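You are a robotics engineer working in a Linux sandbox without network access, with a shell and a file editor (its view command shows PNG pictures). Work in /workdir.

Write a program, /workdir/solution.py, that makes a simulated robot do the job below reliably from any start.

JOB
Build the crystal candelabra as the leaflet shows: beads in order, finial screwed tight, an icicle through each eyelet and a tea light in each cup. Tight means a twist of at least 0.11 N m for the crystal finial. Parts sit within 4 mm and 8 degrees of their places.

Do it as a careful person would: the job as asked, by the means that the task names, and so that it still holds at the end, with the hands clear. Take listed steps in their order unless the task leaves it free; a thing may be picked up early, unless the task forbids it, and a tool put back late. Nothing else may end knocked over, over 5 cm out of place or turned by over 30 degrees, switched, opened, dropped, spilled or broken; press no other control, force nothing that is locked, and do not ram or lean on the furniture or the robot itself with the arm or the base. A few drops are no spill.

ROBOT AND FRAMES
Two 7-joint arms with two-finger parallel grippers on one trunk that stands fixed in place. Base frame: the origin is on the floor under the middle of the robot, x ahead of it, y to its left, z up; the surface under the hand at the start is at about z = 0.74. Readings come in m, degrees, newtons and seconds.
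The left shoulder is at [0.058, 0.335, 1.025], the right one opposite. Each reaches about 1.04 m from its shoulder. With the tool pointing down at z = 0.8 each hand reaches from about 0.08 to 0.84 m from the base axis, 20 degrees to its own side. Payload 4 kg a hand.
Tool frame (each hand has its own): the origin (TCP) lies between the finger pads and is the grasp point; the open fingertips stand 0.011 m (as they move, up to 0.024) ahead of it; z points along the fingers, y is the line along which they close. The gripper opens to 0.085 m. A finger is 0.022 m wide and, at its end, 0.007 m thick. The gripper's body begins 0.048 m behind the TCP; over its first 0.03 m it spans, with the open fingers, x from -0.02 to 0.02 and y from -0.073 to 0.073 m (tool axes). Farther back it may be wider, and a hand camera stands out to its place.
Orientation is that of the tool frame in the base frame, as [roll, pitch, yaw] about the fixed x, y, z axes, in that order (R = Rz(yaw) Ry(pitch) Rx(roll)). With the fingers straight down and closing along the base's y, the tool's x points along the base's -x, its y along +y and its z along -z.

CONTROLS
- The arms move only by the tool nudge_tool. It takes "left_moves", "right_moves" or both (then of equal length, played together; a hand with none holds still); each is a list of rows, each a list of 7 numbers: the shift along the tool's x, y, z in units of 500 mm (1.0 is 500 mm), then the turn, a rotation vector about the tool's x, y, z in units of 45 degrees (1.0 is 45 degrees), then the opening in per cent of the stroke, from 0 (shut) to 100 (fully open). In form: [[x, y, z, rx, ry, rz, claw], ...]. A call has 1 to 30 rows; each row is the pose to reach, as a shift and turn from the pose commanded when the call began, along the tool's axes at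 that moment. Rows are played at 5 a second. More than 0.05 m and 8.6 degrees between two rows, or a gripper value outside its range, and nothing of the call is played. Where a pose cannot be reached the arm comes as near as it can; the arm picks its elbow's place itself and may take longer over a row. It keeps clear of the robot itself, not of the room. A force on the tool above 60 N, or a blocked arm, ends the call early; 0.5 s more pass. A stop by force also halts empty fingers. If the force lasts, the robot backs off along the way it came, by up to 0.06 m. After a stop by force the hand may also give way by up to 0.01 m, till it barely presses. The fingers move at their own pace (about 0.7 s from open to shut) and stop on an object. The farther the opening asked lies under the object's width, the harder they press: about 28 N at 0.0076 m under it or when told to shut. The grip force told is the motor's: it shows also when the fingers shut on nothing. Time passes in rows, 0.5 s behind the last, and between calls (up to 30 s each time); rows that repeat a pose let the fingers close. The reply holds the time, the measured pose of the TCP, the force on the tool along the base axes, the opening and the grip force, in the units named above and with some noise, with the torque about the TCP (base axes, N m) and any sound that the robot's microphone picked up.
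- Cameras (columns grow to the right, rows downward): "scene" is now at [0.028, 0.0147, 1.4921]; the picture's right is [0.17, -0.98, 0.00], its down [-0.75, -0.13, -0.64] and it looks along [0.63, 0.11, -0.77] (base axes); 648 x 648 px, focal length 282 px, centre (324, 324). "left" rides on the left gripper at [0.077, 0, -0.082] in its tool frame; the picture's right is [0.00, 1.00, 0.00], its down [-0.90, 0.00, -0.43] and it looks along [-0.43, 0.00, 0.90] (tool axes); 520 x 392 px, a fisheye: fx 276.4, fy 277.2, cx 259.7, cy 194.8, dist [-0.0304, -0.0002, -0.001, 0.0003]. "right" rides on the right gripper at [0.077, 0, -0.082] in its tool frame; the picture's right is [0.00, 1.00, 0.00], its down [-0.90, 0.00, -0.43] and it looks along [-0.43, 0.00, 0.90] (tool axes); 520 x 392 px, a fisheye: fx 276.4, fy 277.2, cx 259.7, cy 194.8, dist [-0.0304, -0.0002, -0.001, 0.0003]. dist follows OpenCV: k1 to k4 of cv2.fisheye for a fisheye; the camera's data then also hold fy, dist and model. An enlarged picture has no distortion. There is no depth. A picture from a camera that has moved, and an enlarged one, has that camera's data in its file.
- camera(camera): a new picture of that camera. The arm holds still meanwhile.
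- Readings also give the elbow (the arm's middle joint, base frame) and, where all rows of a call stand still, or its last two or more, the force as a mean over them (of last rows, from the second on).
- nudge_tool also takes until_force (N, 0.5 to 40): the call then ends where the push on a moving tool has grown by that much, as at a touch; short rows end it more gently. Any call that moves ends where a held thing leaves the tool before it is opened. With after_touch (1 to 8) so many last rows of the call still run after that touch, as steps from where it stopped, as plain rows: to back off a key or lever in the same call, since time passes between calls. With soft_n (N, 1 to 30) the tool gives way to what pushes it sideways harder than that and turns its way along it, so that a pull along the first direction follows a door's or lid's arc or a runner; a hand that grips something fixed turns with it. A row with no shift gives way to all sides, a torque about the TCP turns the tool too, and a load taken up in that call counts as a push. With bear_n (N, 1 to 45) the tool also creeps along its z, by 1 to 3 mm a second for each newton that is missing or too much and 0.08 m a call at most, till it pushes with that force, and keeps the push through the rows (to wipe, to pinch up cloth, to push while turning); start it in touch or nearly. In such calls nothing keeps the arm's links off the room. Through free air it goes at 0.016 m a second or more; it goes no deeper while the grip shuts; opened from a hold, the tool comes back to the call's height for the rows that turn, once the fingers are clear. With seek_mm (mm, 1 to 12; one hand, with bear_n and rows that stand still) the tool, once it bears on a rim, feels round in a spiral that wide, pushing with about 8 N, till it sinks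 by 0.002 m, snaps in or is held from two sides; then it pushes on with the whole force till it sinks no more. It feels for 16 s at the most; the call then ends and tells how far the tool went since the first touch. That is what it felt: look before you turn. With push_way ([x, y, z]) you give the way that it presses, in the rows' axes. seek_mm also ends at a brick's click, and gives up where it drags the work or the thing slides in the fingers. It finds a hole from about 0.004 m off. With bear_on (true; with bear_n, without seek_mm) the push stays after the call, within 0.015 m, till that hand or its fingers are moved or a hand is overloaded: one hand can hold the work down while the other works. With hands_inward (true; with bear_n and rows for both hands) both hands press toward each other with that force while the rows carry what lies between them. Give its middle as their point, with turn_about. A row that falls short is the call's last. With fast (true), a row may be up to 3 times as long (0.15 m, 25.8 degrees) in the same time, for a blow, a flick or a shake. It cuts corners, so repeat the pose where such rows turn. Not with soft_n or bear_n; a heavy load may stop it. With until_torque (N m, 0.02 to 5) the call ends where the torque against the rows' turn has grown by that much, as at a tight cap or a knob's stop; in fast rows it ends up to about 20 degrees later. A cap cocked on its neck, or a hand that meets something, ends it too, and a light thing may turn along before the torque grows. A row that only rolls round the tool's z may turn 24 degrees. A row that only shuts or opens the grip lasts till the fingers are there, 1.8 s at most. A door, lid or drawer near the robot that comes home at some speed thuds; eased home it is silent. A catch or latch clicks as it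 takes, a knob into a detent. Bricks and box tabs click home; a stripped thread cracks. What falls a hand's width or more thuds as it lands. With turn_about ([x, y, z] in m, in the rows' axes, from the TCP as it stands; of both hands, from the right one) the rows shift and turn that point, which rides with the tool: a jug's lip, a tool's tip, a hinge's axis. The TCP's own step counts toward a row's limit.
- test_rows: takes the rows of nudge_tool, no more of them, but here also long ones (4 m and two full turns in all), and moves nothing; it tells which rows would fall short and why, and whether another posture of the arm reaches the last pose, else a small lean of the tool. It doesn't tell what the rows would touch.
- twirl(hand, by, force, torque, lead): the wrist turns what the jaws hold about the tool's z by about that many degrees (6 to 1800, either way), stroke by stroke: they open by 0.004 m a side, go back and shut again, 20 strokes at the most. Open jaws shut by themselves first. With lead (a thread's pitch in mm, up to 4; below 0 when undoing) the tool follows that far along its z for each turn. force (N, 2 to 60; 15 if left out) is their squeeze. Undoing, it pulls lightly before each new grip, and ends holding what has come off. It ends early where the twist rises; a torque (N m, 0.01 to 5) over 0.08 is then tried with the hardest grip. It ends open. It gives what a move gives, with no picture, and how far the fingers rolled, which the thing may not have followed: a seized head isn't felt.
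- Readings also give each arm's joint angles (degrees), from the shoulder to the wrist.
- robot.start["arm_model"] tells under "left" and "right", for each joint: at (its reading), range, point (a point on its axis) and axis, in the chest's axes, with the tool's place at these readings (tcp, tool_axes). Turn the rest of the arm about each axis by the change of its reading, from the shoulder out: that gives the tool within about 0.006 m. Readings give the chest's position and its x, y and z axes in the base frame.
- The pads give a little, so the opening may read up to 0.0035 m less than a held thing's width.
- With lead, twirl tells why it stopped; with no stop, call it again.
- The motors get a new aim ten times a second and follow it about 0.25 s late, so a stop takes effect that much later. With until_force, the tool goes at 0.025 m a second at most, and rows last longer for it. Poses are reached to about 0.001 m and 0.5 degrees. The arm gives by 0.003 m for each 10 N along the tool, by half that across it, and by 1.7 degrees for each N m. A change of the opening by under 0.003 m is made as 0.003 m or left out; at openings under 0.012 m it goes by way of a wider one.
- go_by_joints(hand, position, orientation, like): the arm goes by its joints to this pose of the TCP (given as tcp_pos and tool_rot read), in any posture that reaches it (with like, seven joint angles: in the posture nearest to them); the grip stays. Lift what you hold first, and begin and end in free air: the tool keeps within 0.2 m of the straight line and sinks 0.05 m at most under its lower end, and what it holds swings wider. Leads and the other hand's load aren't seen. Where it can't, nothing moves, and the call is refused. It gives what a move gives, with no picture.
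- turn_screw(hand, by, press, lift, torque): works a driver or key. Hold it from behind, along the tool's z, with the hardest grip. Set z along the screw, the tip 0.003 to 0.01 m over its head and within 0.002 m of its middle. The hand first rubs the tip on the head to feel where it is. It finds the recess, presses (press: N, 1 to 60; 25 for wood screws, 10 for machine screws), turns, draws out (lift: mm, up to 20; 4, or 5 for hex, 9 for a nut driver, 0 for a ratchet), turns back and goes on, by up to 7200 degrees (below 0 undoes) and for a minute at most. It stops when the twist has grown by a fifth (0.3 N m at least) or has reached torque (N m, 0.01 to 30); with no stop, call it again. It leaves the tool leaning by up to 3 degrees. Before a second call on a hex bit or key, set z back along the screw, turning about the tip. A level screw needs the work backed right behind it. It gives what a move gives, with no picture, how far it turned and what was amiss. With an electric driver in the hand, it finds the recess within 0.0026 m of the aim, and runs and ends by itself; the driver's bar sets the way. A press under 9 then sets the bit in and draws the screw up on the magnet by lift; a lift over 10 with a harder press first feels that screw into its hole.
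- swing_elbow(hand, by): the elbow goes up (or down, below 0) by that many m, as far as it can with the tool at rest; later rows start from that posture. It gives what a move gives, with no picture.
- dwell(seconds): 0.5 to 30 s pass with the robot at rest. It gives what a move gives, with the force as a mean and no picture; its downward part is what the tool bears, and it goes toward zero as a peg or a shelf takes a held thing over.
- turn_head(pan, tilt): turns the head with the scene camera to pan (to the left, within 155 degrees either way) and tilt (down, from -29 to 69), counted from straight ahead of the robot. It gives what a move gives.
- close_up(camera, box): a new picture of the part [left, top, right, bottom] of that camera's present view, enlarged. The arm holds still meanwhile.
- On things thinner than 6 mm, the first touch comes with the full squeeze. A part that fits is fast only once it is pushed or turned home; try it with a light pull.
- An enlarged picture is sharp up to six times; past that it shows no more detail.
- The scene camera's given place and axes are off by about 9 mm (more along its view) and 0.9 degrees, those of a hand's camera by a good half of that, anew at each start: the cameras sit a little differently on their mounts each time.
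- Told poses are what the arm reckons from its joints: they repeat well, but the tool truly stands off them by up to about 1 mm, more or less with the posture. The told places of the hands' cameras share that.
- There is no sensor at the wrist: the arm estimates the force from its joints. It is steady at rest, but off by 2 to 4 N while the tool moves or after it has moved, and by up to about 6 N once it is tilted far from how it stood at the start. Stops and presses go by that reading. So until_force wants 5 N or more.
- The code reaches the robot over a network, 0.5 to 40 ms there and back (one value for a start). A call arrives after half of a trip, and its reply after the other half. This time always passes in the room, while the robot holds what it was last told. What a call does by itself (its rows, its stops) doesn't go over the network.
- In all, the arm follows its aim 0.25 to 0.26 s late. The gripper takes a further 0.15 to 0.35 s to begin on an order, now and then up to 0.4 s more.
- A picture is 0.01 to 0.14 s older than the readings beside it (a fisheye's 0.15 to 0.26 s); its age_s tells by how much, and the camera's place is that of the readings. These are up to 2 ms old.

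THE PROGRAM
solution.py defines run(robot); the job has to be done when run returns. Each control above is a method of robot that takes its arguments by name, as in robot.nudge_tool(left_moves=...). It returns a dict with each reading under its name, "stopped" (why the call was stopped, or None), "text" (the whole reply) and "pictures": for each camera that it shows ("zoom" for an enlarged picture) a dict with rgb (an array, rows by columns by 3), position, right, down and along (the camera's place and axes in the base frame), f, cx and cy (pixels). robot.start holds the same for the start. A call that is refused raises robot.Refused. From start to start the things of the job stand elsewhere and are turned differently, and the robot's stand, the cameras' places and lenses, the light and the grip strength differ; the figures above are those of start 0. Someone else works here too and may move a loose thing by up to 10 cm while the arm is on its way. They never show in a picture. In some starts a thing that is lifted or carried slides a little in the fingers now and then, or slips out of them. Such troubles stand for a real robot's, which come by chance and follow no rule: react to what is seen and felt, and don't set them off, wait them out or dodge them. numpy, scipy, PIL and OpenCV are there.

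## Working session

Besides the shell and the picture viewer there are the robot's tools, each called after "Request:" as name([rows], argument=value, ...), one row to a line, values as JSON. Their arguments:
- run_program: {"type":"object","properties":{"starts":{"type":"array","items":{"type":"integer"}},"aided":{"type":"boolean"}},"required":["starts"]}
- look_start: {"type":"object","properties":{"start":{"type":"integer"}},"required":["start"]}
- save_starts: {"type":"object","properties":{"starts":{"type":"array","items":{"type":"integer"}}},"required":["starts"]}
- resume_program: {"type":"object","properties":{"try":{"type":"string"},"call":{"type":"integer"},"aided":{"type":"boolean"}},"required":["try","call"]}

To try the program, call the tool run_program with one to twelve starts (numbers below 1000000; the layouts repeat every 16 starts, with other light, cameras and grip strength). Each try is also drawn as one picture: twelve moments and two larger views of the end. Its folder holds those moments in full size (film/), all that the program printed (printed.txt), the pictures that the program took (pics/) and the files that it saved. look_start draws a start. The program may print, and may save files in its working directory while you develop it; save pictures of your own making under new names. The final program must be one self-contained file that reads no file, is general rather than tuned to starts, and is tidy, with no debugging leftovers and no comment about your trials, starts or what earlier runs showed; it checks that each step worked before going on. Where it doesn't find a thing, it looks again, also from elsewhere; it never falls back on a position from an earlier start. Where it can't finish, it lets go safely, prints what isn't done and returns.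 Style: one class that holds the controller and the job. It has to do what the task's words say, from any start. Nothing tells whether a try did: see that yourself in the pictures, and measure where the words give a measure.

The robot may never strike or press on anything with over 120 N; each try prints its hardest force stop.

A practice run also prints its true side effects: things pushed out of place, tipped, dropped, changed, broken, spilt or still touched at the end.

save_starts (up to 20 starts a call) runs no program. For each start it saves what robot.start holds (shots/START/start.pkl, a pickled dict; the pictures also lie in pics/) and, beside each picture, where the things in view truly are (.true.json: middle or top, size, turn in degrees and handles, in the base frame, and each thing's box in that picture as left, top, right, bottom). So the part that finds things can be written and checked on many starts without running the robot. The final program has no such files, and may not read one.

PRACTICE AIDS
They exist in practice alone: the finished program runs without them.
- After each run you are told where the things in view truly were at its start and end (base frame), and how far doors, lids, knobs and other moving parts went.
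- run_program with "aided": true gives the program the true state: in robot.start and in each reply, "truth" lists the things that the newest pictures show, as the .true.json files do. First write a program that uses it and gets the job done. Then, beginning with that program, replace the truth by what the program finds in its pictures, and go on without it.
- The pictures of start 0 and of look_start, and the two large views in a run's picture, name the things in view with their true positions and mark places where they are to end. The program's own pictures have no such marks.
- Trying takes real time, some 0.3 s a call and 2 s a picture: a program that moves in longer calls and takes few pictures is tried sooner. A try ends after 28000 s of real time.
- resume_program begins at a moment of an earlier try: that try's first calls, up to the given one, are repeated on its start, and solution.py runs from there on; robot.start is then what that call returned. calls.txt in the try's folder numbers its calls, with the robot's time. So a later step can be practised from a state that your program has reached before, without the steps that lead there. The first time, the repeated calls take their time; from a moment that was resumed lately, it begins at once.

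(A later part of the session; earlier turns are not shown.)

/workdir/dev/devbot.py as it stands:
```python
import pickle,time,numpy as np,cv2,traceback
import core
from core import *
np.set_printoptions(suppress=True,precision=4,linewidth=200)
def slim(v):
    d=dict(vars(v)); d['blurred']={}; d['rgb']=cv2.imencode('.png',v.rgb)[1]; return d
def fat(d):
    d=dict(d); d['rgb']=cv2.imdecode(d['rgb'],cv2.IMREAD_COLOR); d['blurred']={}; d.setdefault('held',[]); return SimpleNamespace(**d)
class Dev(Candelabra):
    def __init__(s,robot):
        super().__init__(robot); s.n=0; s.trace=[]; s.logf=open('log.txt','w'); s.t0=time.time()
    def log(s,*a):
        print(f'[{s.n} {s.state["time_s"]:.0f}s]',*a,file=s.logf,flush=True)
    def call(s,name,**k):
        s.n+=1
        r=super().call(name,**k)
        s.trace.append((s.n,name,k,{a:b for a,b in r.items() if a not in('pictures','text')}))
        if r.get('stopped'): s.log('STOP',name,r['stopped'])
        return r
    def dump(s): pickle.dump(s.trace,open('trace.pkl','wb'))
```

```bash
cd /workdir && cat src/c_wsearch.py; cat dev/ed.py dev/full.py dev/dry.py dev/mo.py; ls dev/world*.pkl; ls runs 2>/dev/null | tail -20; ls
```

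```text
# ------------------------------------------------------------------------ search

CELL, LAYER = 2 * MM, 4 * MM
XS, YS = np.arange(-0.26, 0.32, CELL), np.arange(-0.58, 0.62, CELL)
# The layers of the table and the mat, and those of the tops of the base and the racks.
FLOORS, TOPS = (0, 2), (5, 7, 16)
# The tilts at which each kind comes to rest: the usual ones, and those after a fall.
RESTS = {"icicle rack": (0,), "cup rack": (0,), "crown": (0,), "light": (0, 20), "bead": (0,), "cup": (0, 30, 50, 67),
         "foot": (0, 20), "spacer": (0, 25), "finial": (90,), "ball": (), "icicle": ()}
FALLEN = {"light": (70, 90, 110, 135), "bead": (45, 90), "cup": (90, 160, 180), "foot": (126, 180), "spacer": (90,),
          "finial": (0, 70, 110), "ball": (0, 45, 90), "icicle": (86,)}
EITHER_END = ("bead", "ball", "spacer")
ROUND = {"bead": 14 * MM, "ball": 19 * MM, "cup": 30 * MM}
YAWS = {"crown": np.arange(0, 90, 6), "base": np.arange(0, 90, 3), "icicle rack": (-3, 0, 3), "cup rack": (-2, 0, 2)}
TINTS = {"bead": (0.12, 1), "icicle": (0.12, 1), "light": (-1, 0.12), "icicle rack": (-1, 0.12), "cup rack": (-1, 0.12)}


def edge_layers(views, frame):
    """For level planes from the table up: the edge directions that the views agree on."""
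    heights = TABLE_TOP + LAYER * np.arange(21)
    sums = np.zeros((len(heights), len(YS), len(XS), 3), np.float32)
    plane = pose([*frame[:2, 3], MAT_TOP + 15 * MM], frame[:3, :3])
    for view in views:
        eye = apply(inverse(plane), view.T[:3, 3])
        corners = (np.array(list(product((0, view.rgb.shape[1]), (0, view.rgb.shape[0])))) - view.centre) / view.f
        rays = np.c_[corners, np.ones(4)] @ (plane[:3, :3].T @ view.T[:3, :3]).T
        spots = eye[:2] + rays[:, :2] * eye[2] / np.maximum(-rays[:, 2:], 0.3)
        low = np.max([spots.min(0), eye[:2] - 1.3 * eye[2], [XS[0] - 0.03, YS[0] - 0.03]], axis=0)
        high = np.min([spots.max(0), eye[:2] + 1.3 * eye[2], [XS[-1] + 0.03, YS[-1] + 0.03]], axis=0)
        if (high - low).min() < 0.02:
            continue
        us, vs = np.arange(low[0], high[0], MM), np.arange(low[1], high[1], MM)
        rgb, valid = top_view(view, plane, us, vs, blur=1)
        dx, dy = (cv2.Sobel(np.sqrt(rgb + 8), -1, *order) / 8 for order in ((1, 0), (0, 1)))
        tensor = [cv2.transform(part, np.ones((1, 3))) for part in (dx * dx - dy * dy, 2 * dx * dy, dx * dx + dy * dy)]
        tensor = cv2.GaussianBlur(cv2.merge(tensor), (0, 0), 1)
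        steep = eye[2] ** 2 / (eye[2] ** 2 + (us - eye[0]) ** 2 + (vs[:, None] - eye[1]) ** 2)
        field = np.dstack([tensor[..., :2] / (tensor[..., 2:] + 0.2 ** 2), np.ones(valid.shape)])
        field = (field * (valid * steep ** 3)[..., None]).astype(np.float32)
        for total, height in zip(sums, heights):
            scale = 1 - (height - plane[2, 3]) / eye[2]
            corner = (eye[:2] + scale * (low - eye[:2]) - [XS[0], YS[0]]) / CELL
            start = np.clip(corner, 0, total.shape[1::-1]).astype(int)
            part = total[start[1]:start[1] + len(vs), start[0]:start[0] + len(us)]
            if part.size:
                part += cv2.warpAffine(field, np.c_[np.eye(2) * scale * MM / CELL, corner - start], part.shape[1::-1])
        view.blurred.clear()
    return np.moveaxis(sums[..., :2] / (sums[..., 2:] + 0.05), -1, 1).copy()


@lru_cache(None)
def template(kind, tilt, yaw):
    """A pose at rest on the origin, and for its edges from above: cell, layer and direction."""
    form, R = shape(kind), about_z(yaw) @ about_y(tilt)
    T = pose(-np.r_[(R @ form.centre)[:2], (form.edges[:, :3] @ R[2]).min()], R)
    points, across = outline(thing(kind, T), UP * 0.4)
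    low = np.flatnonzero(points[:, 2] < 14.4 * LAYER)
    chosen = np.random.default_rng(0).permutation(low)[:60]
    twice = 2 * np.arctan2(across[chosen, 1], across[chosen, 0])
    return T, np.round(points[chosen] / [CELL, CELL, LAYER]).astype(int), np.c_[np.cos(twice), np.sin(twice)]


def guesses(layers, frame, kind, tilt, floors=FLOORS):
    """Likely poses of a kind at one tilt in edge layers, the likeliest first."""
    best, winner, options = np.zeros(layers.shape[2:], np.float32), np.zeros(layers.shape[2:], int), []
    for floor in FLOORS[1:] if kind in BLOCKS else floors:
        step = 360 if tilt in (0, 180) else 45 if tilt < 30 or kind in ("bead", "ball") else 15
        for yaw in YAWS.get(kind, range(0, 360, step)):
            T, cells, ways = template(kind, tilt, yaw)
            score = np.zeros_like(best)
            for (i, j, k), way in zip(cells, ways):
                if abs(i) < len(XS) and abs(j) < len(YS) and k + floor < len(layers):
                    target = score[max(0, -j):len(YS) - max(0, j), max(0, -i):len(XS) - max(0, i)]
                    for layer, weight in zip(layers[k + floor], way / len(ways)):
                        cv2.scaleAdd(layer[max(0, j):len(YS) + min(0, j), max(0, i):len(XS) + min(0, i)],
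                                     weight, target, target)
            winner[score > best] = len(options)
            np.maximum(best, score, out=best)
            options.append(shifted(T, UP * (TABLE_TOP + floor * LAYER - frame[2, 3])))
    rows, columns = np.nonzero((best == cv2.dilate(best, np.ones((13, 13)))) & (best > 0.15))
    order = np.argsort(-best[rows, columns])[:40]
    return [thing(kind, frame @ shifted(options[winner[j, i]], [XS[i], YS[j], 0]))
            for j, i in zip(rows[order], columns[order])]


def best_views(views, item, count):
    """The pictures of a thing from up to count places, steep ones first and well apart."""
    centre, radius, places = middle(item), shape(item.kind).radius, {}
    probes = centre + 0.6 * radius * np.array([[0, 0, 0], [1, 0, 0], [-1, 0, 0], [0, 1, 0], [0, -1, 0]])
    for view in views:
        seen = in_picture(view, probes)
        if seen.any():
            seen &= ~behind_hands(probes, view.T[:3, 3], view.hands)
            place = places.setdefault(tuple(np.round(view.T[:3, 3], 2)), SimpleNamespace(views=[], seen=False))
            place.views.append(view)
            place.seen |= seen
    ways = {eye: unit(eye - centre) for eye, place in places.items() if place.seen.sum() >= 3}
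    chosen = []
    while ways and len(chosen) < count:
        eye = max(ways, key=lambda eye: min([30, *(angle(ways[eye], way) for _, way in chosen)]) - 0.5 * angle(ways[eye], UP))
        chosen.append((eye, ways.pop(eye)))
    return [view for eye, _ in chosen for view in places[eye].views]


def tealness(item, views):
    """How teal a thing's outside looks: near 0 for grey, about 0.4 for the teal crystal."""
    cloud = shape(item.kind).cloud
    points = apply(item.T, cloud[cloud[:, 2] > 0.75 * shape(item.kind).height] if item.kind == "icicle" else cloud)
    points = (points + points.mean(0)) / 2
    colours = [sample(view, points[None], 1)[0][in_picture(view, points)] for view in views]
    colours = np.vstack([np.zeros((1, 3)), *colours])
    return float(np.median(-warmth(colours)))


def around_of(item, things, gap=0.06):
    """The other things that stand near enough to hide some of a thing."""
    return [other for other in things if other is not item and other.kind != "mat"
            and np.linalg.norm((middle(other) - middle(item))[:2]) < shape(other.kind).radius + shape(item.kind).radius + gap]


def find_axis(item, views, others, step):
    """Refits a thing with a round outline, starting from the directions of its axis that fit best."""
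    pivot, tried = UP * ROUND[item.kind], []
    for tilt in range(0, 91, step):
        for yaw in np.linspace(0, 360, max(1, round(360 / step * np.sin(np.radians(tilt)))), endpoint=False):
            R = about_z(yaw) @ about_y(tilt)
            tried.append(thing(item.kind, pose(apply(item.T, pivot) - R @ pivot, R)))
    tried.sort(key=lambda guess: -merit(guess, views, others, MM))
    fits = [fit(guess, views, others, MM, 0.5 * MM) for guess in tried[:6] + [item]]
    return max(fits, key=lambda found: merit(found, views, others, 0.5 * MM))


def merit(item, views, others, slack):
    """How many more of a thing's edge points meet an edge than would by chance."""
    total = 0.0
    for view in views:
        points, across = seen_outline(item, view, others)
        if len(points):
            miss, clear = find_edges(view, points, across, slack)
            total += (clear * np.exp(-0.5 * (miss / slack) ** 2) - 0.35).sum()
    return total


def floor_under(points, mat, rim=2 * MM):
    """The height of the mat or the table under points."""
    return np.where((np.abs(apply(inverse(mat), points)[..., :2]) < MAT + rim).all(-1), MAT_TOP, TABLE_TOP)


def hovering(item, mat):
    """How far a thing is over the mat or the table; the mat's edge is given the benefit of the doubt."""
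    points = cloud_of([item])[1:]
    return np.clip(0, *((points[:, 2] - floor_under(points, mat, rim)).min() for rim in (3 * MM, -3 * MM)))


def settled(item, mat, within=4.5 * MM):
    """A thing that was seen to be nearly on the mat, the table or its rack, set right on it."""
    gap = hovering(item, mat) - 8 * MM * (item.kind == "icicle" and tilt_of(item) < 30)
    return thing(item.kind, shifted(item.T, -UP * gap * (abs(gap) < within)))


def overlaps(item, things, margin):
    """Whether a thing's middle lies in another, seen from above."""
    for other in things:
        offset = apply(inverse(other.T), middle(item))
        if other.kind == "leaflet":
            if offset[0] > -8 * MM and abs(offset[1]) < BLOCKS["leaflet"][1][1] * MM:
                return True
        elif other.kind in BLOCKS or other.kind == "base":
            cloud = shape(other.kind).cloud
            if ((offset > cloud.min(0) - margin) & (offset < cloud.max(0) + margin))[:2].all():
                return True
        elif (np.linalg.norm((middle(other) - middle(item))[:2]) < 0.75 * shape(other.kind).width + margin
              and abs(middle(other)[2] - middle(item)[2]) < 0.05):
            return True
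    return False


def search(views, layers, mat, wanted, known, earlier):
    """Finds up to the wanted number of each kind: where they were, as they mostly rest, in any way, on other things."""
    def fresh(kind, tilts, count, floors=FLOORS):
        taken = found + known * (floors == FLOORS)
        for tilt in tilts:
            yield from islice((guess for guess in guesses(layers, mat, kind, tilt, floors)
                               if not overlaps(guess, taken, 2 * MM)), count)

    parts, found = [item for item in known if item.kind in FALLEN], []
    rounds = [(0.55, lambda kind, _: [item for item in earlier if item.kind == kind]),
              (0.60, lambda kind, count: fresh(kind, RESTS[kind], count + 3)),
              (0.48, lambda kind, count: fresh(kind, RESTS[kind] + FALLEN.get(kind, ()), count + 6)),
              (0.48, lambda kind, count: fresh(kind, RESTS[kind] + FALLEN.get(kind, ()), count + 3, TOPS))]
    for (least, candidates), kind in product(rounds, RESTS):
        missing, fits = wanted.get(kind, 0) - sum(item.kind == kind for item in found), []
        for guess in candidates(kind, missing) if missing else ():
            item = examined(guess, views, mat, known + found)
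            if item is not None and item.score > least and not overlaps(item, parts + found, 0):
                rivals = [other for other in fits if overlaps(item, [other], 0)]
                if all(item.score > other.score for other in rivals):
                    fits = [other for other in fits if not among(other, rivals)] + [item]
            if sum(item.score > 0.76 for item in fits) >= missing:
                break
        found += sorted(fits, key=lambda item: -item.score)[:missing]
    return [settled(stood_up(item) if tilt_of(item) < 7 and item.kind != "crown" else item, mat, 10 * MM)
            for item in found]


def examined(guess, views, mat, things):
    """A guess fitted to its best pictures, scoring more if it rests as usual; None if it cannot be that thing."""
    seen, others = best_views(views, guess, 4), around_of(guess, things, 0.02)
    low, high = TINTS.get(guess.kind, (-0.13, 0.12))
    if not seen or not low < tealness(guess, seen) < high:
        return None
    item = fit(guess, seen, others, 2.5 * MM, 0.7 * MM)
    if item.kind in ROUND and 0.42 < item.score < 0.66:
        item = fit(find_axis(item, best_views(views, item, 3), others, 18), seen, others, MM, 0.7 * MM)
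    item.score += 0.1 * any(abs(tilt_of(item) - tilt) < 12 for tilt in RESTS[item.kind])
    item.score -= 0.15 * (abs(hovering(item, mat)) > 10 * MM)
    return item if item.support > 60 else None


def icicles_in(rack, views):
    """The icicles that hang in their rack."""
    found = []
    for x in (-63, -21, 21, 63):
        guess = thing("icicle", rack.T @ pose(np.array([x, 0, 8]) * MM))
        seen = best_views(views, guess, 4)
        if tealness(guess, seen) > 0.12:
            found.append(fit(guess, seen, [rack], stiffness=leeway([3 * MM, 3 * MM, 1e-5], 0.001)))
    return found


def leaflet_in(points, mat, views):
    """The leaning leaflet behind the mat, from points in space, in a list that is empty if there is none."""
    lean = np.radians(30)
    x, y, z = apply(inverse(mat), points).T
    keep = (x > MAT[0]) & (x < 0.45) & (np.abs(y + 0.05) < 0.42) & (z > 0.012) & (z < 0.27)
    foot, y = (x - (z + MAT_TOP - TABLE_TOP) * np.tan(lean))[keep], y[keep]
    if len(y) < 60:
        return []
    line = [np.median(foot), 0]
    for spread in (0.01, 0.002):
        line = least_squares(lambda q: (foot - q[0] - q[1] * y) / spread, line, loss="cauchy").x
    y = y[np.abs(foot - line[0] - line[1] * y) < 3 * MM]
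    centre = np.percentile(y, [0.5, 99.5]).mean()
    R = about_z(-np.degrees(np.arctan(line[1]))) @ turn([0, lean, 0])
    T = mat @ pose([line[0] + line[1] * centre, centre, TABLE_TOP - MAT_TOP], R)
    return [fit(thing("leaflet", T), views, (), 8 * MM, 2 * MM, leeway([0.002, 0.03, 0.002], [0.1, 0.1, 0.5], T[:3, :3]))]
def sub(f,a,b,n=1):
    s=open(f).read(); assert s.count(a)>=1,(f,a)
    if n==1: assert s.count(a)==1,(f,a,s.count(a))
    open(f,'w').write(s.replace(a,b))
def between(f,a,b,new):
    s=open(f).read(); i=s.index(a); j=s.index(b,i) if b else len(s); open(f,'w').write(s[:i]+new+s[j:])
A,B,C,W,D,E_,F=['src/'+x+'.py' for x in('a_geometry','b_shapes','c_vision','c_wsearch','d_arm','e_control','f_job')]
from vt import *
import inspect,io
_fit=core.fit
class Full(Dev):
    KEEP=('mat','scenery','built','loose','mount','parked','opening','held','surveys','lens','offered','tried','screwed','tight')
    def __init__(s,robot):
        super().__init__(robot); s.ims=[]; s.labels=[]; s.pics=[]; s.sheetno=0
        def fit2(item,views,others=(),*a,**k):
            r=_fit(item,views,others,*a,**k); who=inspect.stack(0)[1].function
            if who in('measure','take','check_grip','find_seat','confirm','refit'):
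                R=s.tool(s.held.hand)[:3,:3] if who=='check_grip' else np.eye(3)
                d=R.T@(middle(r)-middle(item))*1e3; w=R.T@np.degrees(turn_vector(r.T[:3,:3]@item.T[:3,:3].T))
                s.log(f'  fit {who} {item.kind} {r.score:.2f} n{r.support/max(r.score,.01):.0f} d{d.round(1)} w{w.round(1)}'+(' slid' if who=='check_grip' and a else ''))
                if who=='check_grip' and a and r.score<=s.last+.08: return r
                s.last=r.score
                near=k.get('near'); crop=(near[0],near[1]) if near else (middle(r),shape(r.kind).radius*1.15+.006)
                for v in views[:2] if who!='refit' or r.score>.35 else []:
                    s.ims.append(draw(v,[r],others,size=260,crop=crop)); s.labels.append(f'{s.n} {who} {r.score:.2f}'); v.blurred={}
                s.pics.append(dict(n=s.n,who=who,item=item.T.copy(),kind=item.kind,res=r.T.copy(),others=[(o.kind,o.T.copy()) for o in others],views=[slimj(v) for v in views[:2]],a=a,k=k))
            return r
        core.fit=fit2; core.print=s.say
    def say(s,*a): s.log('PRINT',*a)
    def call(s,name,**k):
        r=super().call(name,**k)
        if r.get('heard'): s.log('HEARD',r['heard'])
        return r
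    def flush(s,name):
        if s.ims: sheet(s.ims,6,f's{s.sheetno:02d}_{name}.jpg',s.labels); pickle.dump(s.pics,open(f's{s.sheetno:02d}.pkl','wb')); s.sheetno+=1
        s.ims=[]; s.labels=[]; s.pics=[]
    def make_out(s,views,spots):
        pickle.dump(dict(views=[slimj(v) for v in views],spots=spots,mat=s.mat,scenery=s.scenery,built=s.built,loose=s.loose),open(f'scan{s.surveys}.pkl','wb'))
        super().make_out(views,spots); s.log('world',' '.join(f'{i.kind}{np.round(middle(i)[:2],3).tolist()}'+(f'@{tilt(i):.0f}' if tilt(i)>1 else '') for i in s.loose+s.parts()[:1]),'missing',dict(s.missing()))
    def take(s,item,goals,entry,plan):
        s.log('take',item.kind,middle(item).round(3),f'tilt {tilt(item):.0f}','seat' if entry else 'aside',plan.hand,plan.grip.pitch,f'{plan.cost:.1f}')
        p=super().take(item,goals,entry,plan); lean=lambda T:angle(T[:3,2],-UP)
        s.log(' took',p and f'pitch {p.grip.pitch} lift {p.grip.lift} lean {lean(p.pick):.0f},{lean(p.place):.0f} drop {p.drop*1e3:.0f} w {s.state[p.hand+"_grip_width"]} F {s.state[p.hand+"_gripper_force"]}'); return p
    def lower(s,goal,start):
        r=super().lower(goal,start); h=s.held.hand; s.log(f' lower left {r*1e3:.1f} off',((s.tool(h)[:2,3]-goal[:2,3])*1e3).round(1),s.state[h+'_force']); return r
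    def stroke(s,hand,T,deg):
        r=super().stroke(hand,T,deg); S=s.state; s.log(f' stroke {s.screwed} twist {r:.2f}',S[hand+'_tcp_pos'],s.trace[-2][3][hand+'_force'],s.trace[-2][3][hand+'_grip_width'],S[hand+'_joint angles'][::6]); return r
    def screw_tight(s):
        pickle.dump({k:getattr(s,k) for k in s.KEEP},open(f'ck{s.n}.pkl','wb')); s.log('STEP screw')
        try: super().screw_tight()
        finally: s.flush('screw')
    def build(s,step):
        pickle.dump({k:getattr(s,k) for k in s.KEEP},open(f'ck{s.n}.pkl','wb')); s.log('STEP',len(s.built),step.kind,f'real {time.time()-s.t0:.0f} cpu {time.process_time():.0f}')
        try: super().build(step)
        finally: s.flush(step.kind)
def slimj(v):
    d=dict(vars(v)); d['blurred']={}; d['rgb']=cv2.imencode('.jpg',v.rgb,[1,97])[1]; return d
def go(robot,ck=None,cls=Full):
    c=cls(robot)
    try:
        if ck:
            vars(c).update(pickle.load(open(ck,'rb'))); rec=c.recover; c.recover=lambda:setattr(c,'recover',rec)
        c.run()
    except Exception: c.log(traceback.format_exc())
    finally: c.flush('end'); c.dump(); print('built',len(c.built)-1,'calls',c.n)
# kinematic dry run of the planner on saved worlds
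import sys,os; sys.path.insert(0,'/workdir/dev')
from devbot import *
def nofit(item,*a,**k): return SimpleNamespace(kind=item.kind,T=item.T.copy(),score=1,support=999)
core.fit=core.find_axis=nofit
class Refused(Exception): pass
class Dry(Candelabra):
    def __init__(s,n):
        st=pickle.load(open(f'/workdir/shots/{n%16}/start.pkl','rb'))
        super().__init__(SimpleNamespace(start=st,Refused=Refused)); vars(s).update(pickle.load(open(f'/workdir/dev/world{n}.pkl','rb'))); s.built=dict(enumerate(s.built)) if isinstance(s.built,list) else s.built; s.rows=0; s.calls=0; s.looks=0; s.grasp=None
    def call(s,name,**k):
        s.calls+=1
        if name=='nudge_tool':
            h='left' if 'left_moves' in k else 'right'; T0=s.tool(h); j=s.state[h+'_joint angles'][6]; s.rows+=len(k[h+'_moves'])+2.5; prev=np.eye(4)
            for r in k[h+'_moves']:
                P=pose(np.array(r[:3])*.5,turn(np.radians(np.array(r[3:6])*45))); d=inverse(prev)@P; prev=P
                assert np.linalg.norm(d[:3,3])<.05 and np.degrees(np.linalg.norm(turn_vector(d[:3,:3])))<(24 if np.linalg.norm(d[:3,3])<1e-6 and d[2,2]>.99999 else 8.6),'row too long'
                T=T0@P; a=posture(h,T); j+=wrap(a.joints[6]-j)
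            s.state[h+'_tcp_pos']=T[:3,3]; s.state[h+'_tool_rot']=Rotation.from_matrix(T[:3,:3]).as_euler('xyz',degrees=True)
            s.state[h+'_joint angles']=[*a.joints[:6],j]; s.state[h+'_elbow']=a.elbow; w=r[6]/100*STROKE
            s.state[h+'_grip_width']=w+SQUEEZE if s.grasp and h==s.grasp[0] and abs(w+SQUEEZE-girth(s.grasp[1]))<1e-4 else w
        return dict(stopped='x' if name=='twirl' else None,text='')
    def stroke(s,hand,T,deg): s.move(hand,T); s.roll(hand,deg,PRESS); s.screwed+=deg; return s.screwed>2200
    def find_candelabra(s,*a): pass
    def look(s,*a): s.looks+=1; return SimpleNamespace(hands=[(s.tool(h),s.width(h)) for h in SIDE])
    def take(s,item,goals,entry,plan):
        s.grasp=(plan.hand,item.kind); t0=tilt_of(item); p=super().take(item,goals,entry,plan)
        lean=lambda T:angle(T[:3,2],-UP)
        s.out.append(f"{'' if entry else '>'}{item.kind}{'' if t0<5 else f'@{t0:.0f}'}:"+('NONE' if p is None else f"{p.hand[0]}{p.grip.pitch}"+(f'({lean(p.pick):.0f},{lean(p.place):.0f})' if p.grip.pitch or t0>5 else '')+(f'd{p.drop*1e3:.0f}' if p.drop else '')+f' {p.cost:.1f}'))
        return p
if __name__=='__main__':
  core.print=lambda *a:None
  for n in map(int,sys.argv[1:]):
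    c=Dry(n); c.out=[]; t=time.time()
    try:
        c.park('right'); c.park('left')
        for st in STEPS:
            c.build(st)
            if st.number==FINIAL: c.screw_tight()
    except Trouble as e: c.out.append('TROUBLE '+str(e))
    print(n,f'cpu {time.time()-t:.0f} robot {c.rows/5:.0f}s calls {c.calls} looks {c.looks}',' | '.join(c.out),flush=True)
# offline make_out on a saved scan: python dev/mo.py run scanN [worldname]
from vt import *
def loadscan(run,n):
    D=pickle.load(open(f'/workdir/runs/{run}/scan{n}.pkl','rb')); s=int(run.split('start')[1])
    c=Candelabra(SimpleNamespace(start=pickle.load(open(f'/workdir/shots/{s%16}/start.pkl','rb'))))
    D={'scenery':[],'loose':[],'built':{},**D}; c.mat,c.scenery,c.loose=D['mat'],D['scenery'],D['loose']; c.built=dict(enumerate(D['built'])) if isinstance(D['built'],list) else D['built']
    return c,[fat(v) for v in D['views']],D['spots']
def tell(c): return ' '.join(f'{i.kind}{np.round(middle(i)[:2]*1e3).astype(int).tolist()}'.replace(' ','')+(f'@{tilt(i):.0f}' if tilt(i)>1 else '') for i in c.loose+c.parts()[:1] if i.kind!='icicle')+f' yaw {heading(c.built[0].T):.0f} missing {dict(c.missing())}'
if __name__=='__main__':
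    c,V,X=loadscan(sys.argv[1],sys.argv[2]); t=time.time(); f0=core.fit
    import inspect
    def f(*a,**k):
        r=f0(*a,**k)
        if inspect.stack(0)[1].function=='refit': print('refit',r.kind,round(r.score,2),end='; ')
        return r
    core.fit=f; c.make_out(V,X); print(round(time.time()-t),tell(c))
    if len(sys.argv)>3: pickle.dump(dict(mat=c.mat,scenery=c.scenery,built=c.built,loose=c.loose),open(f'dev/world{sys.argv[3]}.pkl','wb'))
dev/world0.pkl
dev/world1.pkl
dev/world10.pkl
dev/world11.pkl
dev/world20.pkl
dev/world4.pkl
dev/world6.pkl
dev/world8.pkl
013_start0
014_start0
015_start0
015_start1
015_start11
015_start4
016_start11
017_start11
018_start12
018_start2
018_start3
018_start5
018_start7
018_start9
019_start12
019_start13
019_start14
019_start15
019_start3
019_start5
all_scene.png
dev
m.jpg
m2.jpg
o1.txt
o2.txt
pics
runs
shots
solution.py
src
start0
```

```bash
cd /workdir && grep -H -B3 -A1 "lower left" runs/01[5689]_start*/log.txt | grep -v "fit " | awk '/lower left/{split($0,a,"lower left "); split(a[2],b," "); if (b[1]>2.4) print prev"\n"$0} {prev=$0}' | cut -c1-210 | grep -v "^--" | awk 'NR<=70'; cat dev/devbot.py dev/tr.py dev/pk.py
```

```text
runs/015_start0/log.txt-[460 608s] STOP nudge_tool stopped in row 10 (left hand): the force on the tool changed by as much as was asked; the commanded pose now lies on the row's line, as far along as the tool g
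runs/015_start0/log.txt:[460 608s]  lower left 5.5 off [ 0.2 -0.5] [-0.6, 0.4, 1.9]
runs/015_start1/log.txt-[447 592s] STOP nudge_tool stopped in row 12 (right hand): the force on the tool changed by as much as was asked; the commanded pose now lies on the row's line, as far along as the tool 
runs/015_start1/log.txt:[447 592s]  lower left 5.7 off [-0.2  0.2] [0.7, -1.0, 0.2]
runs/015_start11/log.txt-[335 468s] STOP nudge_tool stopped in row 10 (right hand): the force on the tool changed by as much as was asked; the commanded pose now lies on the row's line, as far along as the tool
runs/015_start11/log.txt:[335 468s]  lower left 6.2 off [-0.3  0.5] [-0.7, -0.2, 0.7]
runs/018_start2/log.txt-[420 504s] STOP nudge_tool stopped in row 12 (right hand): the force on the tool changed by as much as was asked; the commanded pose now lies on the row's line, as far along as the tool 
runs/018_start2/log.txt:[420 504s]  lower left 3.9 off [-0.5  2. ] [-0.2, 1.5, 2.8]
runs/018_start3/log.txt-[760 705s] STOP nudge_tool stopped in row 3 (right hand): the force on the tool changed by as much as was asked; the commanded pose now lies on the row's line, as far along as the tool g
runs/018_start3/log.txt:[760 705s]  lower left 112.8 off [-1.3  3.6] [-1.7, -0.1, -1.2]
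runs/018_start3/log.txt-[769 714s] STOP nudge_tool stopped in row 3 (right hand): the force on the tool changed by as much as was asked; the commanded pose now lies on the row's line, as far along as the tool g
runs/018_start3/log.txt:[769 714s]  lower left 112.8 off [ 1.  -1.3] [0.3, 1.7, -1.1]
runs/018_start3/log.txt-[777 721s] STOP nudge_tool stopped in row 3 (right hand): the force on the tool changed by as much as was asked; the commanded pose now lies on the row's line, as far along as the tool g
runs/018_start3/log.txt:[777 721s]  lower left 113.3 off [ 0.5 -0.7] [0.1, 0.0, -0.4]
runs/018_start3/log.txt-[785 729s] STOP nudge_tool stopped in row 2 (right hand): the force on the tool changed by as much as was asked; the commanded pose now lies on the row's line, as far along as the tool g
runs/018_start3/log.txt:[785 729s]  lower left 113.9 off [ 1.3 -0.1] [-1.0, 1.0, -0.8]
runs/018_start7/log.txt-[348 458s] STOP nudge_tool stopped in row 8 (right hand): the force on the tool changed by as much as was asked; the commanded pose now lies on the row's line, as far along as the tool g
runs/018_start7/log.txt:[348 458s]  lower left 5.4 off [-0.1 -0.7] [-3.0, -2.4, 2.2]
runs/018_start7/log.txt-[728 1019s] STOP nudge_tool stopped in row 12 (right hand): the force on the tool changed by as much as was asked; the commanded pose now lies on the row's line, as far along as the tool
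runs/018_start7/log.txt:[728 1019s]  lower left 2.8 off [0.5 0.2] [-0.2, -1.0, 1.9]
runs/018_start9/log.txt-[415 499s] STOP nudge_tool stopped in row 11 (right hand): the force on the tool changed by as much as was asked; the commanded pose now lies on the row's line, as far along as the tool 
runs/018_start9/log.txt:[415 499s]  lower left 6.3 off [ 0.4 -0.4] [-0.7, -1.2, 2.3]
runs/019_start12/log.txt-[780 845s] STOP nudge_tool stopped in row 10 (right hand): the force on the tool changed by as much as was asked; the commanded pose now lies on the row's line, as far along as the tool
runs/019_start12/log.txt:[780 845s]  lower left 5.5 off [-0.7  0. ] [-0.1, -0.8, 2.1]
runs/019_start14/log.txt-[623 683s] STOP nudge_tool stopped in row 9 (right hand): the force on the tool changed by as much as was asked; the commanded pose now lies on the row's line, as far along as the tool 
runs/019_start14/log.txt:[623 683s]  lower left 6.5 off [-0.2  0.4] [-0.7, 1.5, 1.2]
runs/019_start15/log.txt:[203 216s]  lower left 2.5 off [ 0. -0.] [2.1, -1.3, 4.5]
runs/019_start15/log.txt-[649 730s] STOP nudge_tool stopped in row 11 (right hand): the force on the tool changed by as much as was asked; the commanded pose now lies on the row's line, as far along as the tool
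runs/019_start15/log.txt:[649 730s]  lower left 6.9 off [0.6 0.4] [1.7, -1.1, 0.0]
runs/019_start15/log.txt:[816 1033s]  lower left 3.0 off [-0.1  0.7] [-0.3, -1.4, 5.9]
runs/019_start3/log.txt-[2084 2500s] STOP nudge_tool stopped in row 5 (right hand): the force on the tool changed by as much as was asked; the commanded pose now lies on the row's line, as far along as the tool
runs/019_start3/log.txt:[2084 2500s]  lower left 10.5 off [ 0.3 -0.2] [0.9, -0.9, 2.1]
import pickle,time,numpy as np,cv2,traceback
import core
from core import *
np.set_printoptions(suppress=True,precision=4,linewidth=200)
def slim(v):
    d=dict(vars(v)); d['blurred']={}; d['rgb']=cv2.imencode('.png',v.rgb)[1]; return d
def fat(d):
    d=dict(d); d['rgb']=cv2.imdecode(d['rgb'],cv2.IMREAD_COLOR); d['blurred']={}; d.setdefault('held',[]); return SimpleNamespace(**d)
class Dev(Candelabra):
    def __init__(s,robot):
        super().__init__(robot); s.n=0; s.trace=[]; s.logf=open('log.txt','w'); s.t0=time.time()
    def log(s,*a):
        print(f'[{s.n} {s.state["time_s"]:.0f}s]',*a,file=s.logf,flush=True)
    def call(s,name,**k):
        s.n+=1
        r=super().call(name,**k)
        s.trace.append((s.n,name,k,{a:b for a,b in r.items() if a not in('pictures','text')}))
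        if r.get('stopped'): s.log('STOP',name,r['stopped'])
        return r
    def dump(s): pickle.dump(s.trace,open('trace.pkl','wb'))
import pickle,sys,numpy as np
tr=pickle.load(open(f'runs/{sys.argv[1]}/trace.pkl','rb')); h=sys.argv[2]
for n,name,k,r in tr:
    if int(sys.argv[3])<=n<=int(sys.argv[4]) and name!='close_up':
        print(n,name,r['time_s'],*[r.get(h+x) for x in('_tcp_pos','_tool_rot','_force','_torque','_grip_width','_gripper_force','_joint angles')],{a:b for a,b in r.items() if not a.startswith(('left','right','chest','head','time')) and b})
# python dev/pk.py run from to : redraw saved fits larger
from vt import *
import glob
ims=[];lab=[]
for a in sys.argv[1:]:
  run,lo,hi=a.split(':')
  for f in sorted(glob.glob(f'/workdir/runs/{run}/s[0-9]*.pkl')):
    for p in pickle.load(open(f,'rb')):
        if int(lo)<=p['n']<=int(hi) and p['who']!='refit':
            it=thing(p['kind'],p['res']); near=p['k'].get('near')
            for v in p['views']: ims.append(draw(fat(v),[it],[thing(*o) for o in p['others']],size=300,crop=near or (middle(it),shape(it.kind).radius*1.15+.008))); lab.append(f"{run[9:]} {p['n']} {p['who']}")
sheet(ims,6,'m.jpg',lab)
```

```bash
cd /workdir && grep -H -B2 "slipped\|not seen in" runs/01[5689]_start*/log.txt | cut -c1-260 | head -50
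```

```text
runs/018_start12/log.txt-[546 632s]   fit take finial 0.82 n116 d[-0.5  0.1  0. ] w[ 0.  -0.   0.1]
runs/018_start12/log.txt-[549 638s] STOP nudge_tool stopped in row 7 (right hand): the held thing left the tool; the commanded pose is now the measured one
runs/018_start12/log.txt:[549 638s] PRINT Looking again: the finial slipped out
--
runs/018_start3/log.txt-[256 236s]   fit take bead 0.79 n106 d[-0.2  0.3  0. ] w[ 0. -0.  0.]
runs/018_start3/log.txt-[259 241s] STOP nudge_tool stopped in row 5 (left hand): the held thing left the tool; the commanded pose is now the measured one
runs/018_start3/log.txt:[259 241s] PRINT Looking again: the bead slipped out
--
runs/018_start3/log.txt-[370 323s]   fit take bead 0.86 n106 d[ 0.2 -0.2  0. ] w[ 0. -0.  0.]
runs/018_start3/log.txt-[373 329s] STOP nudge_tool stopped in row 6 (right hand): the held thing left the tool; the commanded pose is now the measured one
runs/018_start3/log.txt:[373 329s] PRINT Looking again: the bead slipped out
--
runs/018_start3/log.txt-[509 467s]   fit take spacer 0.82 n213 d[-0.1  0.7  0. ] w[ 0. -0. -0.]
runs/018_start3/log.txt-[512 473s] STOP nudge_tool stopped in row 6 (right hand): the held thing left the tool; the commanded pose is now the measured one
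runs/018_start3/log.txt:[512 473s] PRINT Looking again: the spacer slipped out
--
runs/018_start7/log.txt-[590 874s]   fit check_grip icicle 0.31 n39 d[-0.1  0.1 -0.1] w[0.1 0.7 0. ]
runs/018_start7/log.txt-[590 874s]   fit check_grip icicle 0.27 n45 d[ 0.2  0.1 -0.1] w[0.1 1.3 0. ] slid
runs/018_start7/log.txt:[590 874s] PRINT Looking again: the icicle is not seen in the fingers
--
runs/019_start3/log.txt-[2629 3112s]   fit take cup 0.75 n363 d[-0.4  0.1  0.1] w[ 0.  -0.  -0.4]
runs/019_start3/log.txt-[2632 3118s] STOP nudge_tool stopped in row 6 (right hand): the held thing left the tool; the commanded pose is now the measured one
runs/019_start3/log.txt:[2632 3118s] PRINT Looking again: the cup slipped out
```

```bash
cd /workdir && grep -H "PRINT\|left the tool" runs/019_start*/log.txt | cut -c1-170 | awk '{k=$0; sub(/\[[0-9]+ [0-9]+s\]/,"",k); c[k]++; if(c[k]<=2) print}' | head -40; python dev/tr.py 018_start3 left 257 261 | cut -c1-250; python dev/tr.py 018_start12 right 547 550 | cut -c1-250
```

```text
runs/019_start12/log.txt:[375 487s] PRINT Looking again: row 1 steps farther than a row can; nothing moved
runs/019_start12/log.txt:[504 605s] PRINT Looking again: row 1 steps farther than a row can; nothing moved
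runs/019_start12/log.txt:[1236 1605s] PRINT The candelabra is built.
runs/019_start13/log.txt:[159 136s] STOP nudge_tool stopped in row 1 (right hand): the held thing left the tool; the commanded pose is now the measured one
runs/019_start13/log.txt:[159 136s] PRINT Looking again: the right hand did not arrive (stopped in row 1 (right hand): the held thing left the tool; the commanded pose is
runs/019_start13/log.txt:[621 550s] PRINT Looking again: no bead was found
runs/019_start13/log.txt:[931 735s] PRINT Looking again: no bead was found
runs/019_start13/log.txt:[4092 2818s] PRINT Not done: bead, finial, icicle, icicle, icicle, icicle, cup, cup, cup, cup, light, light, light, light, tightening the finial
runs/019_start14/log.txt:[258 300s] PRINT Looking again: row 1 steps farther than a row can; nothing moved
runs/019_start14/log.txt:[445 501s] PRINT Looking again: the bead is not where it was
runs/019_start14/log.txt:[1086 1439s] PRINT The candelabra is built.
runs/019_start15/log.txt:[392 505s] PRINT Looking again: row 1 steps farther than a row can; nothing moved
runs/019_start15/log.txt:[512 613s] PRINT Looking again: row 1 steps farther than a row can; nothing moved
runs/019_start15/log.txt:[1114 1472s] PRINT The candelabra is built.
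runs/019_start3/log.txt:[422 554s] PRINT Looking again: no finial could be picked up
runs/019_start3/log.txt:[629 804s] PRINT Looking again: no finial could be picked up
runs/019_start3/log.txt:[2084 2500s] PRINT Looking again: the spot for the cup is not free
runs/019_start3/log.txt:[2632 3118s] STOP nudge_tool stopped in row 6 (right hand): the held thing left the tool; the commanded pose is now the measured one
runs/019_start3/log.txt:[2632 3118s] PRINT Looking again: the cup slipped out
runs/019_start3/log.txt:[2636 3123s] PRINT Not done: finial, icicle, icicle, icicle, icicle, cup, cup, cup, cup, light, light, light, light, tightening the finial
runs/019_start5/log.txt:[299 380s] PRINT Looking again: the finial cannot be reached
runs/019_start5/log.txt:[387 432s] PRINT Looking again: the finial cannot be reached
runs/019_start5/log.txt:[1399 1193s] PRINT Not done: finial, icicle, icicle, icicle, icicle, cup, cup, cup, cup, light, light, light, light, tightening the finial
257 nudge_tool 238.1 [0.5027, 0.104, 0.7762] [180.0, -24.2, -133.0] [-0.9, 1.2, 0.3] [0.04, -0.13, 0.03] 0.0465 0.0 [6.7, 52.6, -12.9, 84.7, -13.5, 55.7, 126.2] {}
258 nudge_tool 240.1 [0.5028, 0.104, 0.7763] [180.0, -24.2, -133.0] [-1.0, 1.4, 0.4] [0.02, -0.14, 0.04] 0.0327 24.5 [6.7, 52.6, -12.9, 84.7, -13.5, 55.7, 126.2] {}
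259 nudge_tool 241.3 [0.5091, 0.1099, 0.8157] [-179.8, -24.1, -133.1] [-1.4, 0.9, -2.9] [0.0, -0.07, 0.06] 0.0261 0.0 [5.8, 49.2, -13.2, 82.8, -13.0, 60.7, 125.1] {'stopped': 'stopped in row 5 (left hand): the held thing left the tool; the commanded 
260 nudge_tool 242.8 [0.509, 0.1101, 0.8155] [-179.9, -24.1, -133.1] [-0.3, 0.1, -2.4] [0.04, -0.1, -0.21] 0.0353 0.1 [5.8, 49.2, -13.3, 82.8, -13.0, 60.8, 125.1] {}
261 nudge_tool 244.5 [0.5258, 0.1282, 0.8908] [-179.8, -24.1, -133.0] [-0.1, 1.3, -3.6] [-0.21, 0.17, -0.05] 0.0353 0.1 [3.6, 44.5, -13.8, 76.1, -12.1, 72.3, 123.4] {}
547 nudge_tool 633.7 [0.5693, -0.2668, 0.777] [179.9, -41.1, -90.0] [0.1, -2.0, 2.3] [0.39, 0.03, 0.01] 0.04 0.0 [53.1, 69.1, 52.4, 79.2, -11.1, 61.8, -103.6] {}
548 nudge_tool 635.7 [0.5691, -0.2666, 0.7766] [179.9, -41.3, -90.1] [0.2, -1.9, 1.8] [0.28, 0.03, -0.13] 0.026 21.4 [53.3, 69.3, 52.5, 79.1, -11.0, 62.0, -103.8] {}
549 nudge_tool 637.6 [0.5696, -0.2272, 0.842] [-179.8, -41.2, -90.1] [-0.6, -2.4, -0.2] [0.13, -0.08, -0.2] 0.0208 0.0 [56.3, 65.0, 55.5, 73.8, -9.9, 72.0, -103.4] {'stopped': 'stopped in row 7 (right hand): the held thing left the tool; the commande
550 nudge_tool 638.9 [0.5695, -0.2273, 0.8416] [-179.8, -41.2, -90.1] [-0.8, -2.2, 0.0] [0.15, -0.08, -0.19] 0.0301 0.1 [56.3, 65.0, 55.5, 73.8, -9.9, 72.0, -103.4] {}
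```

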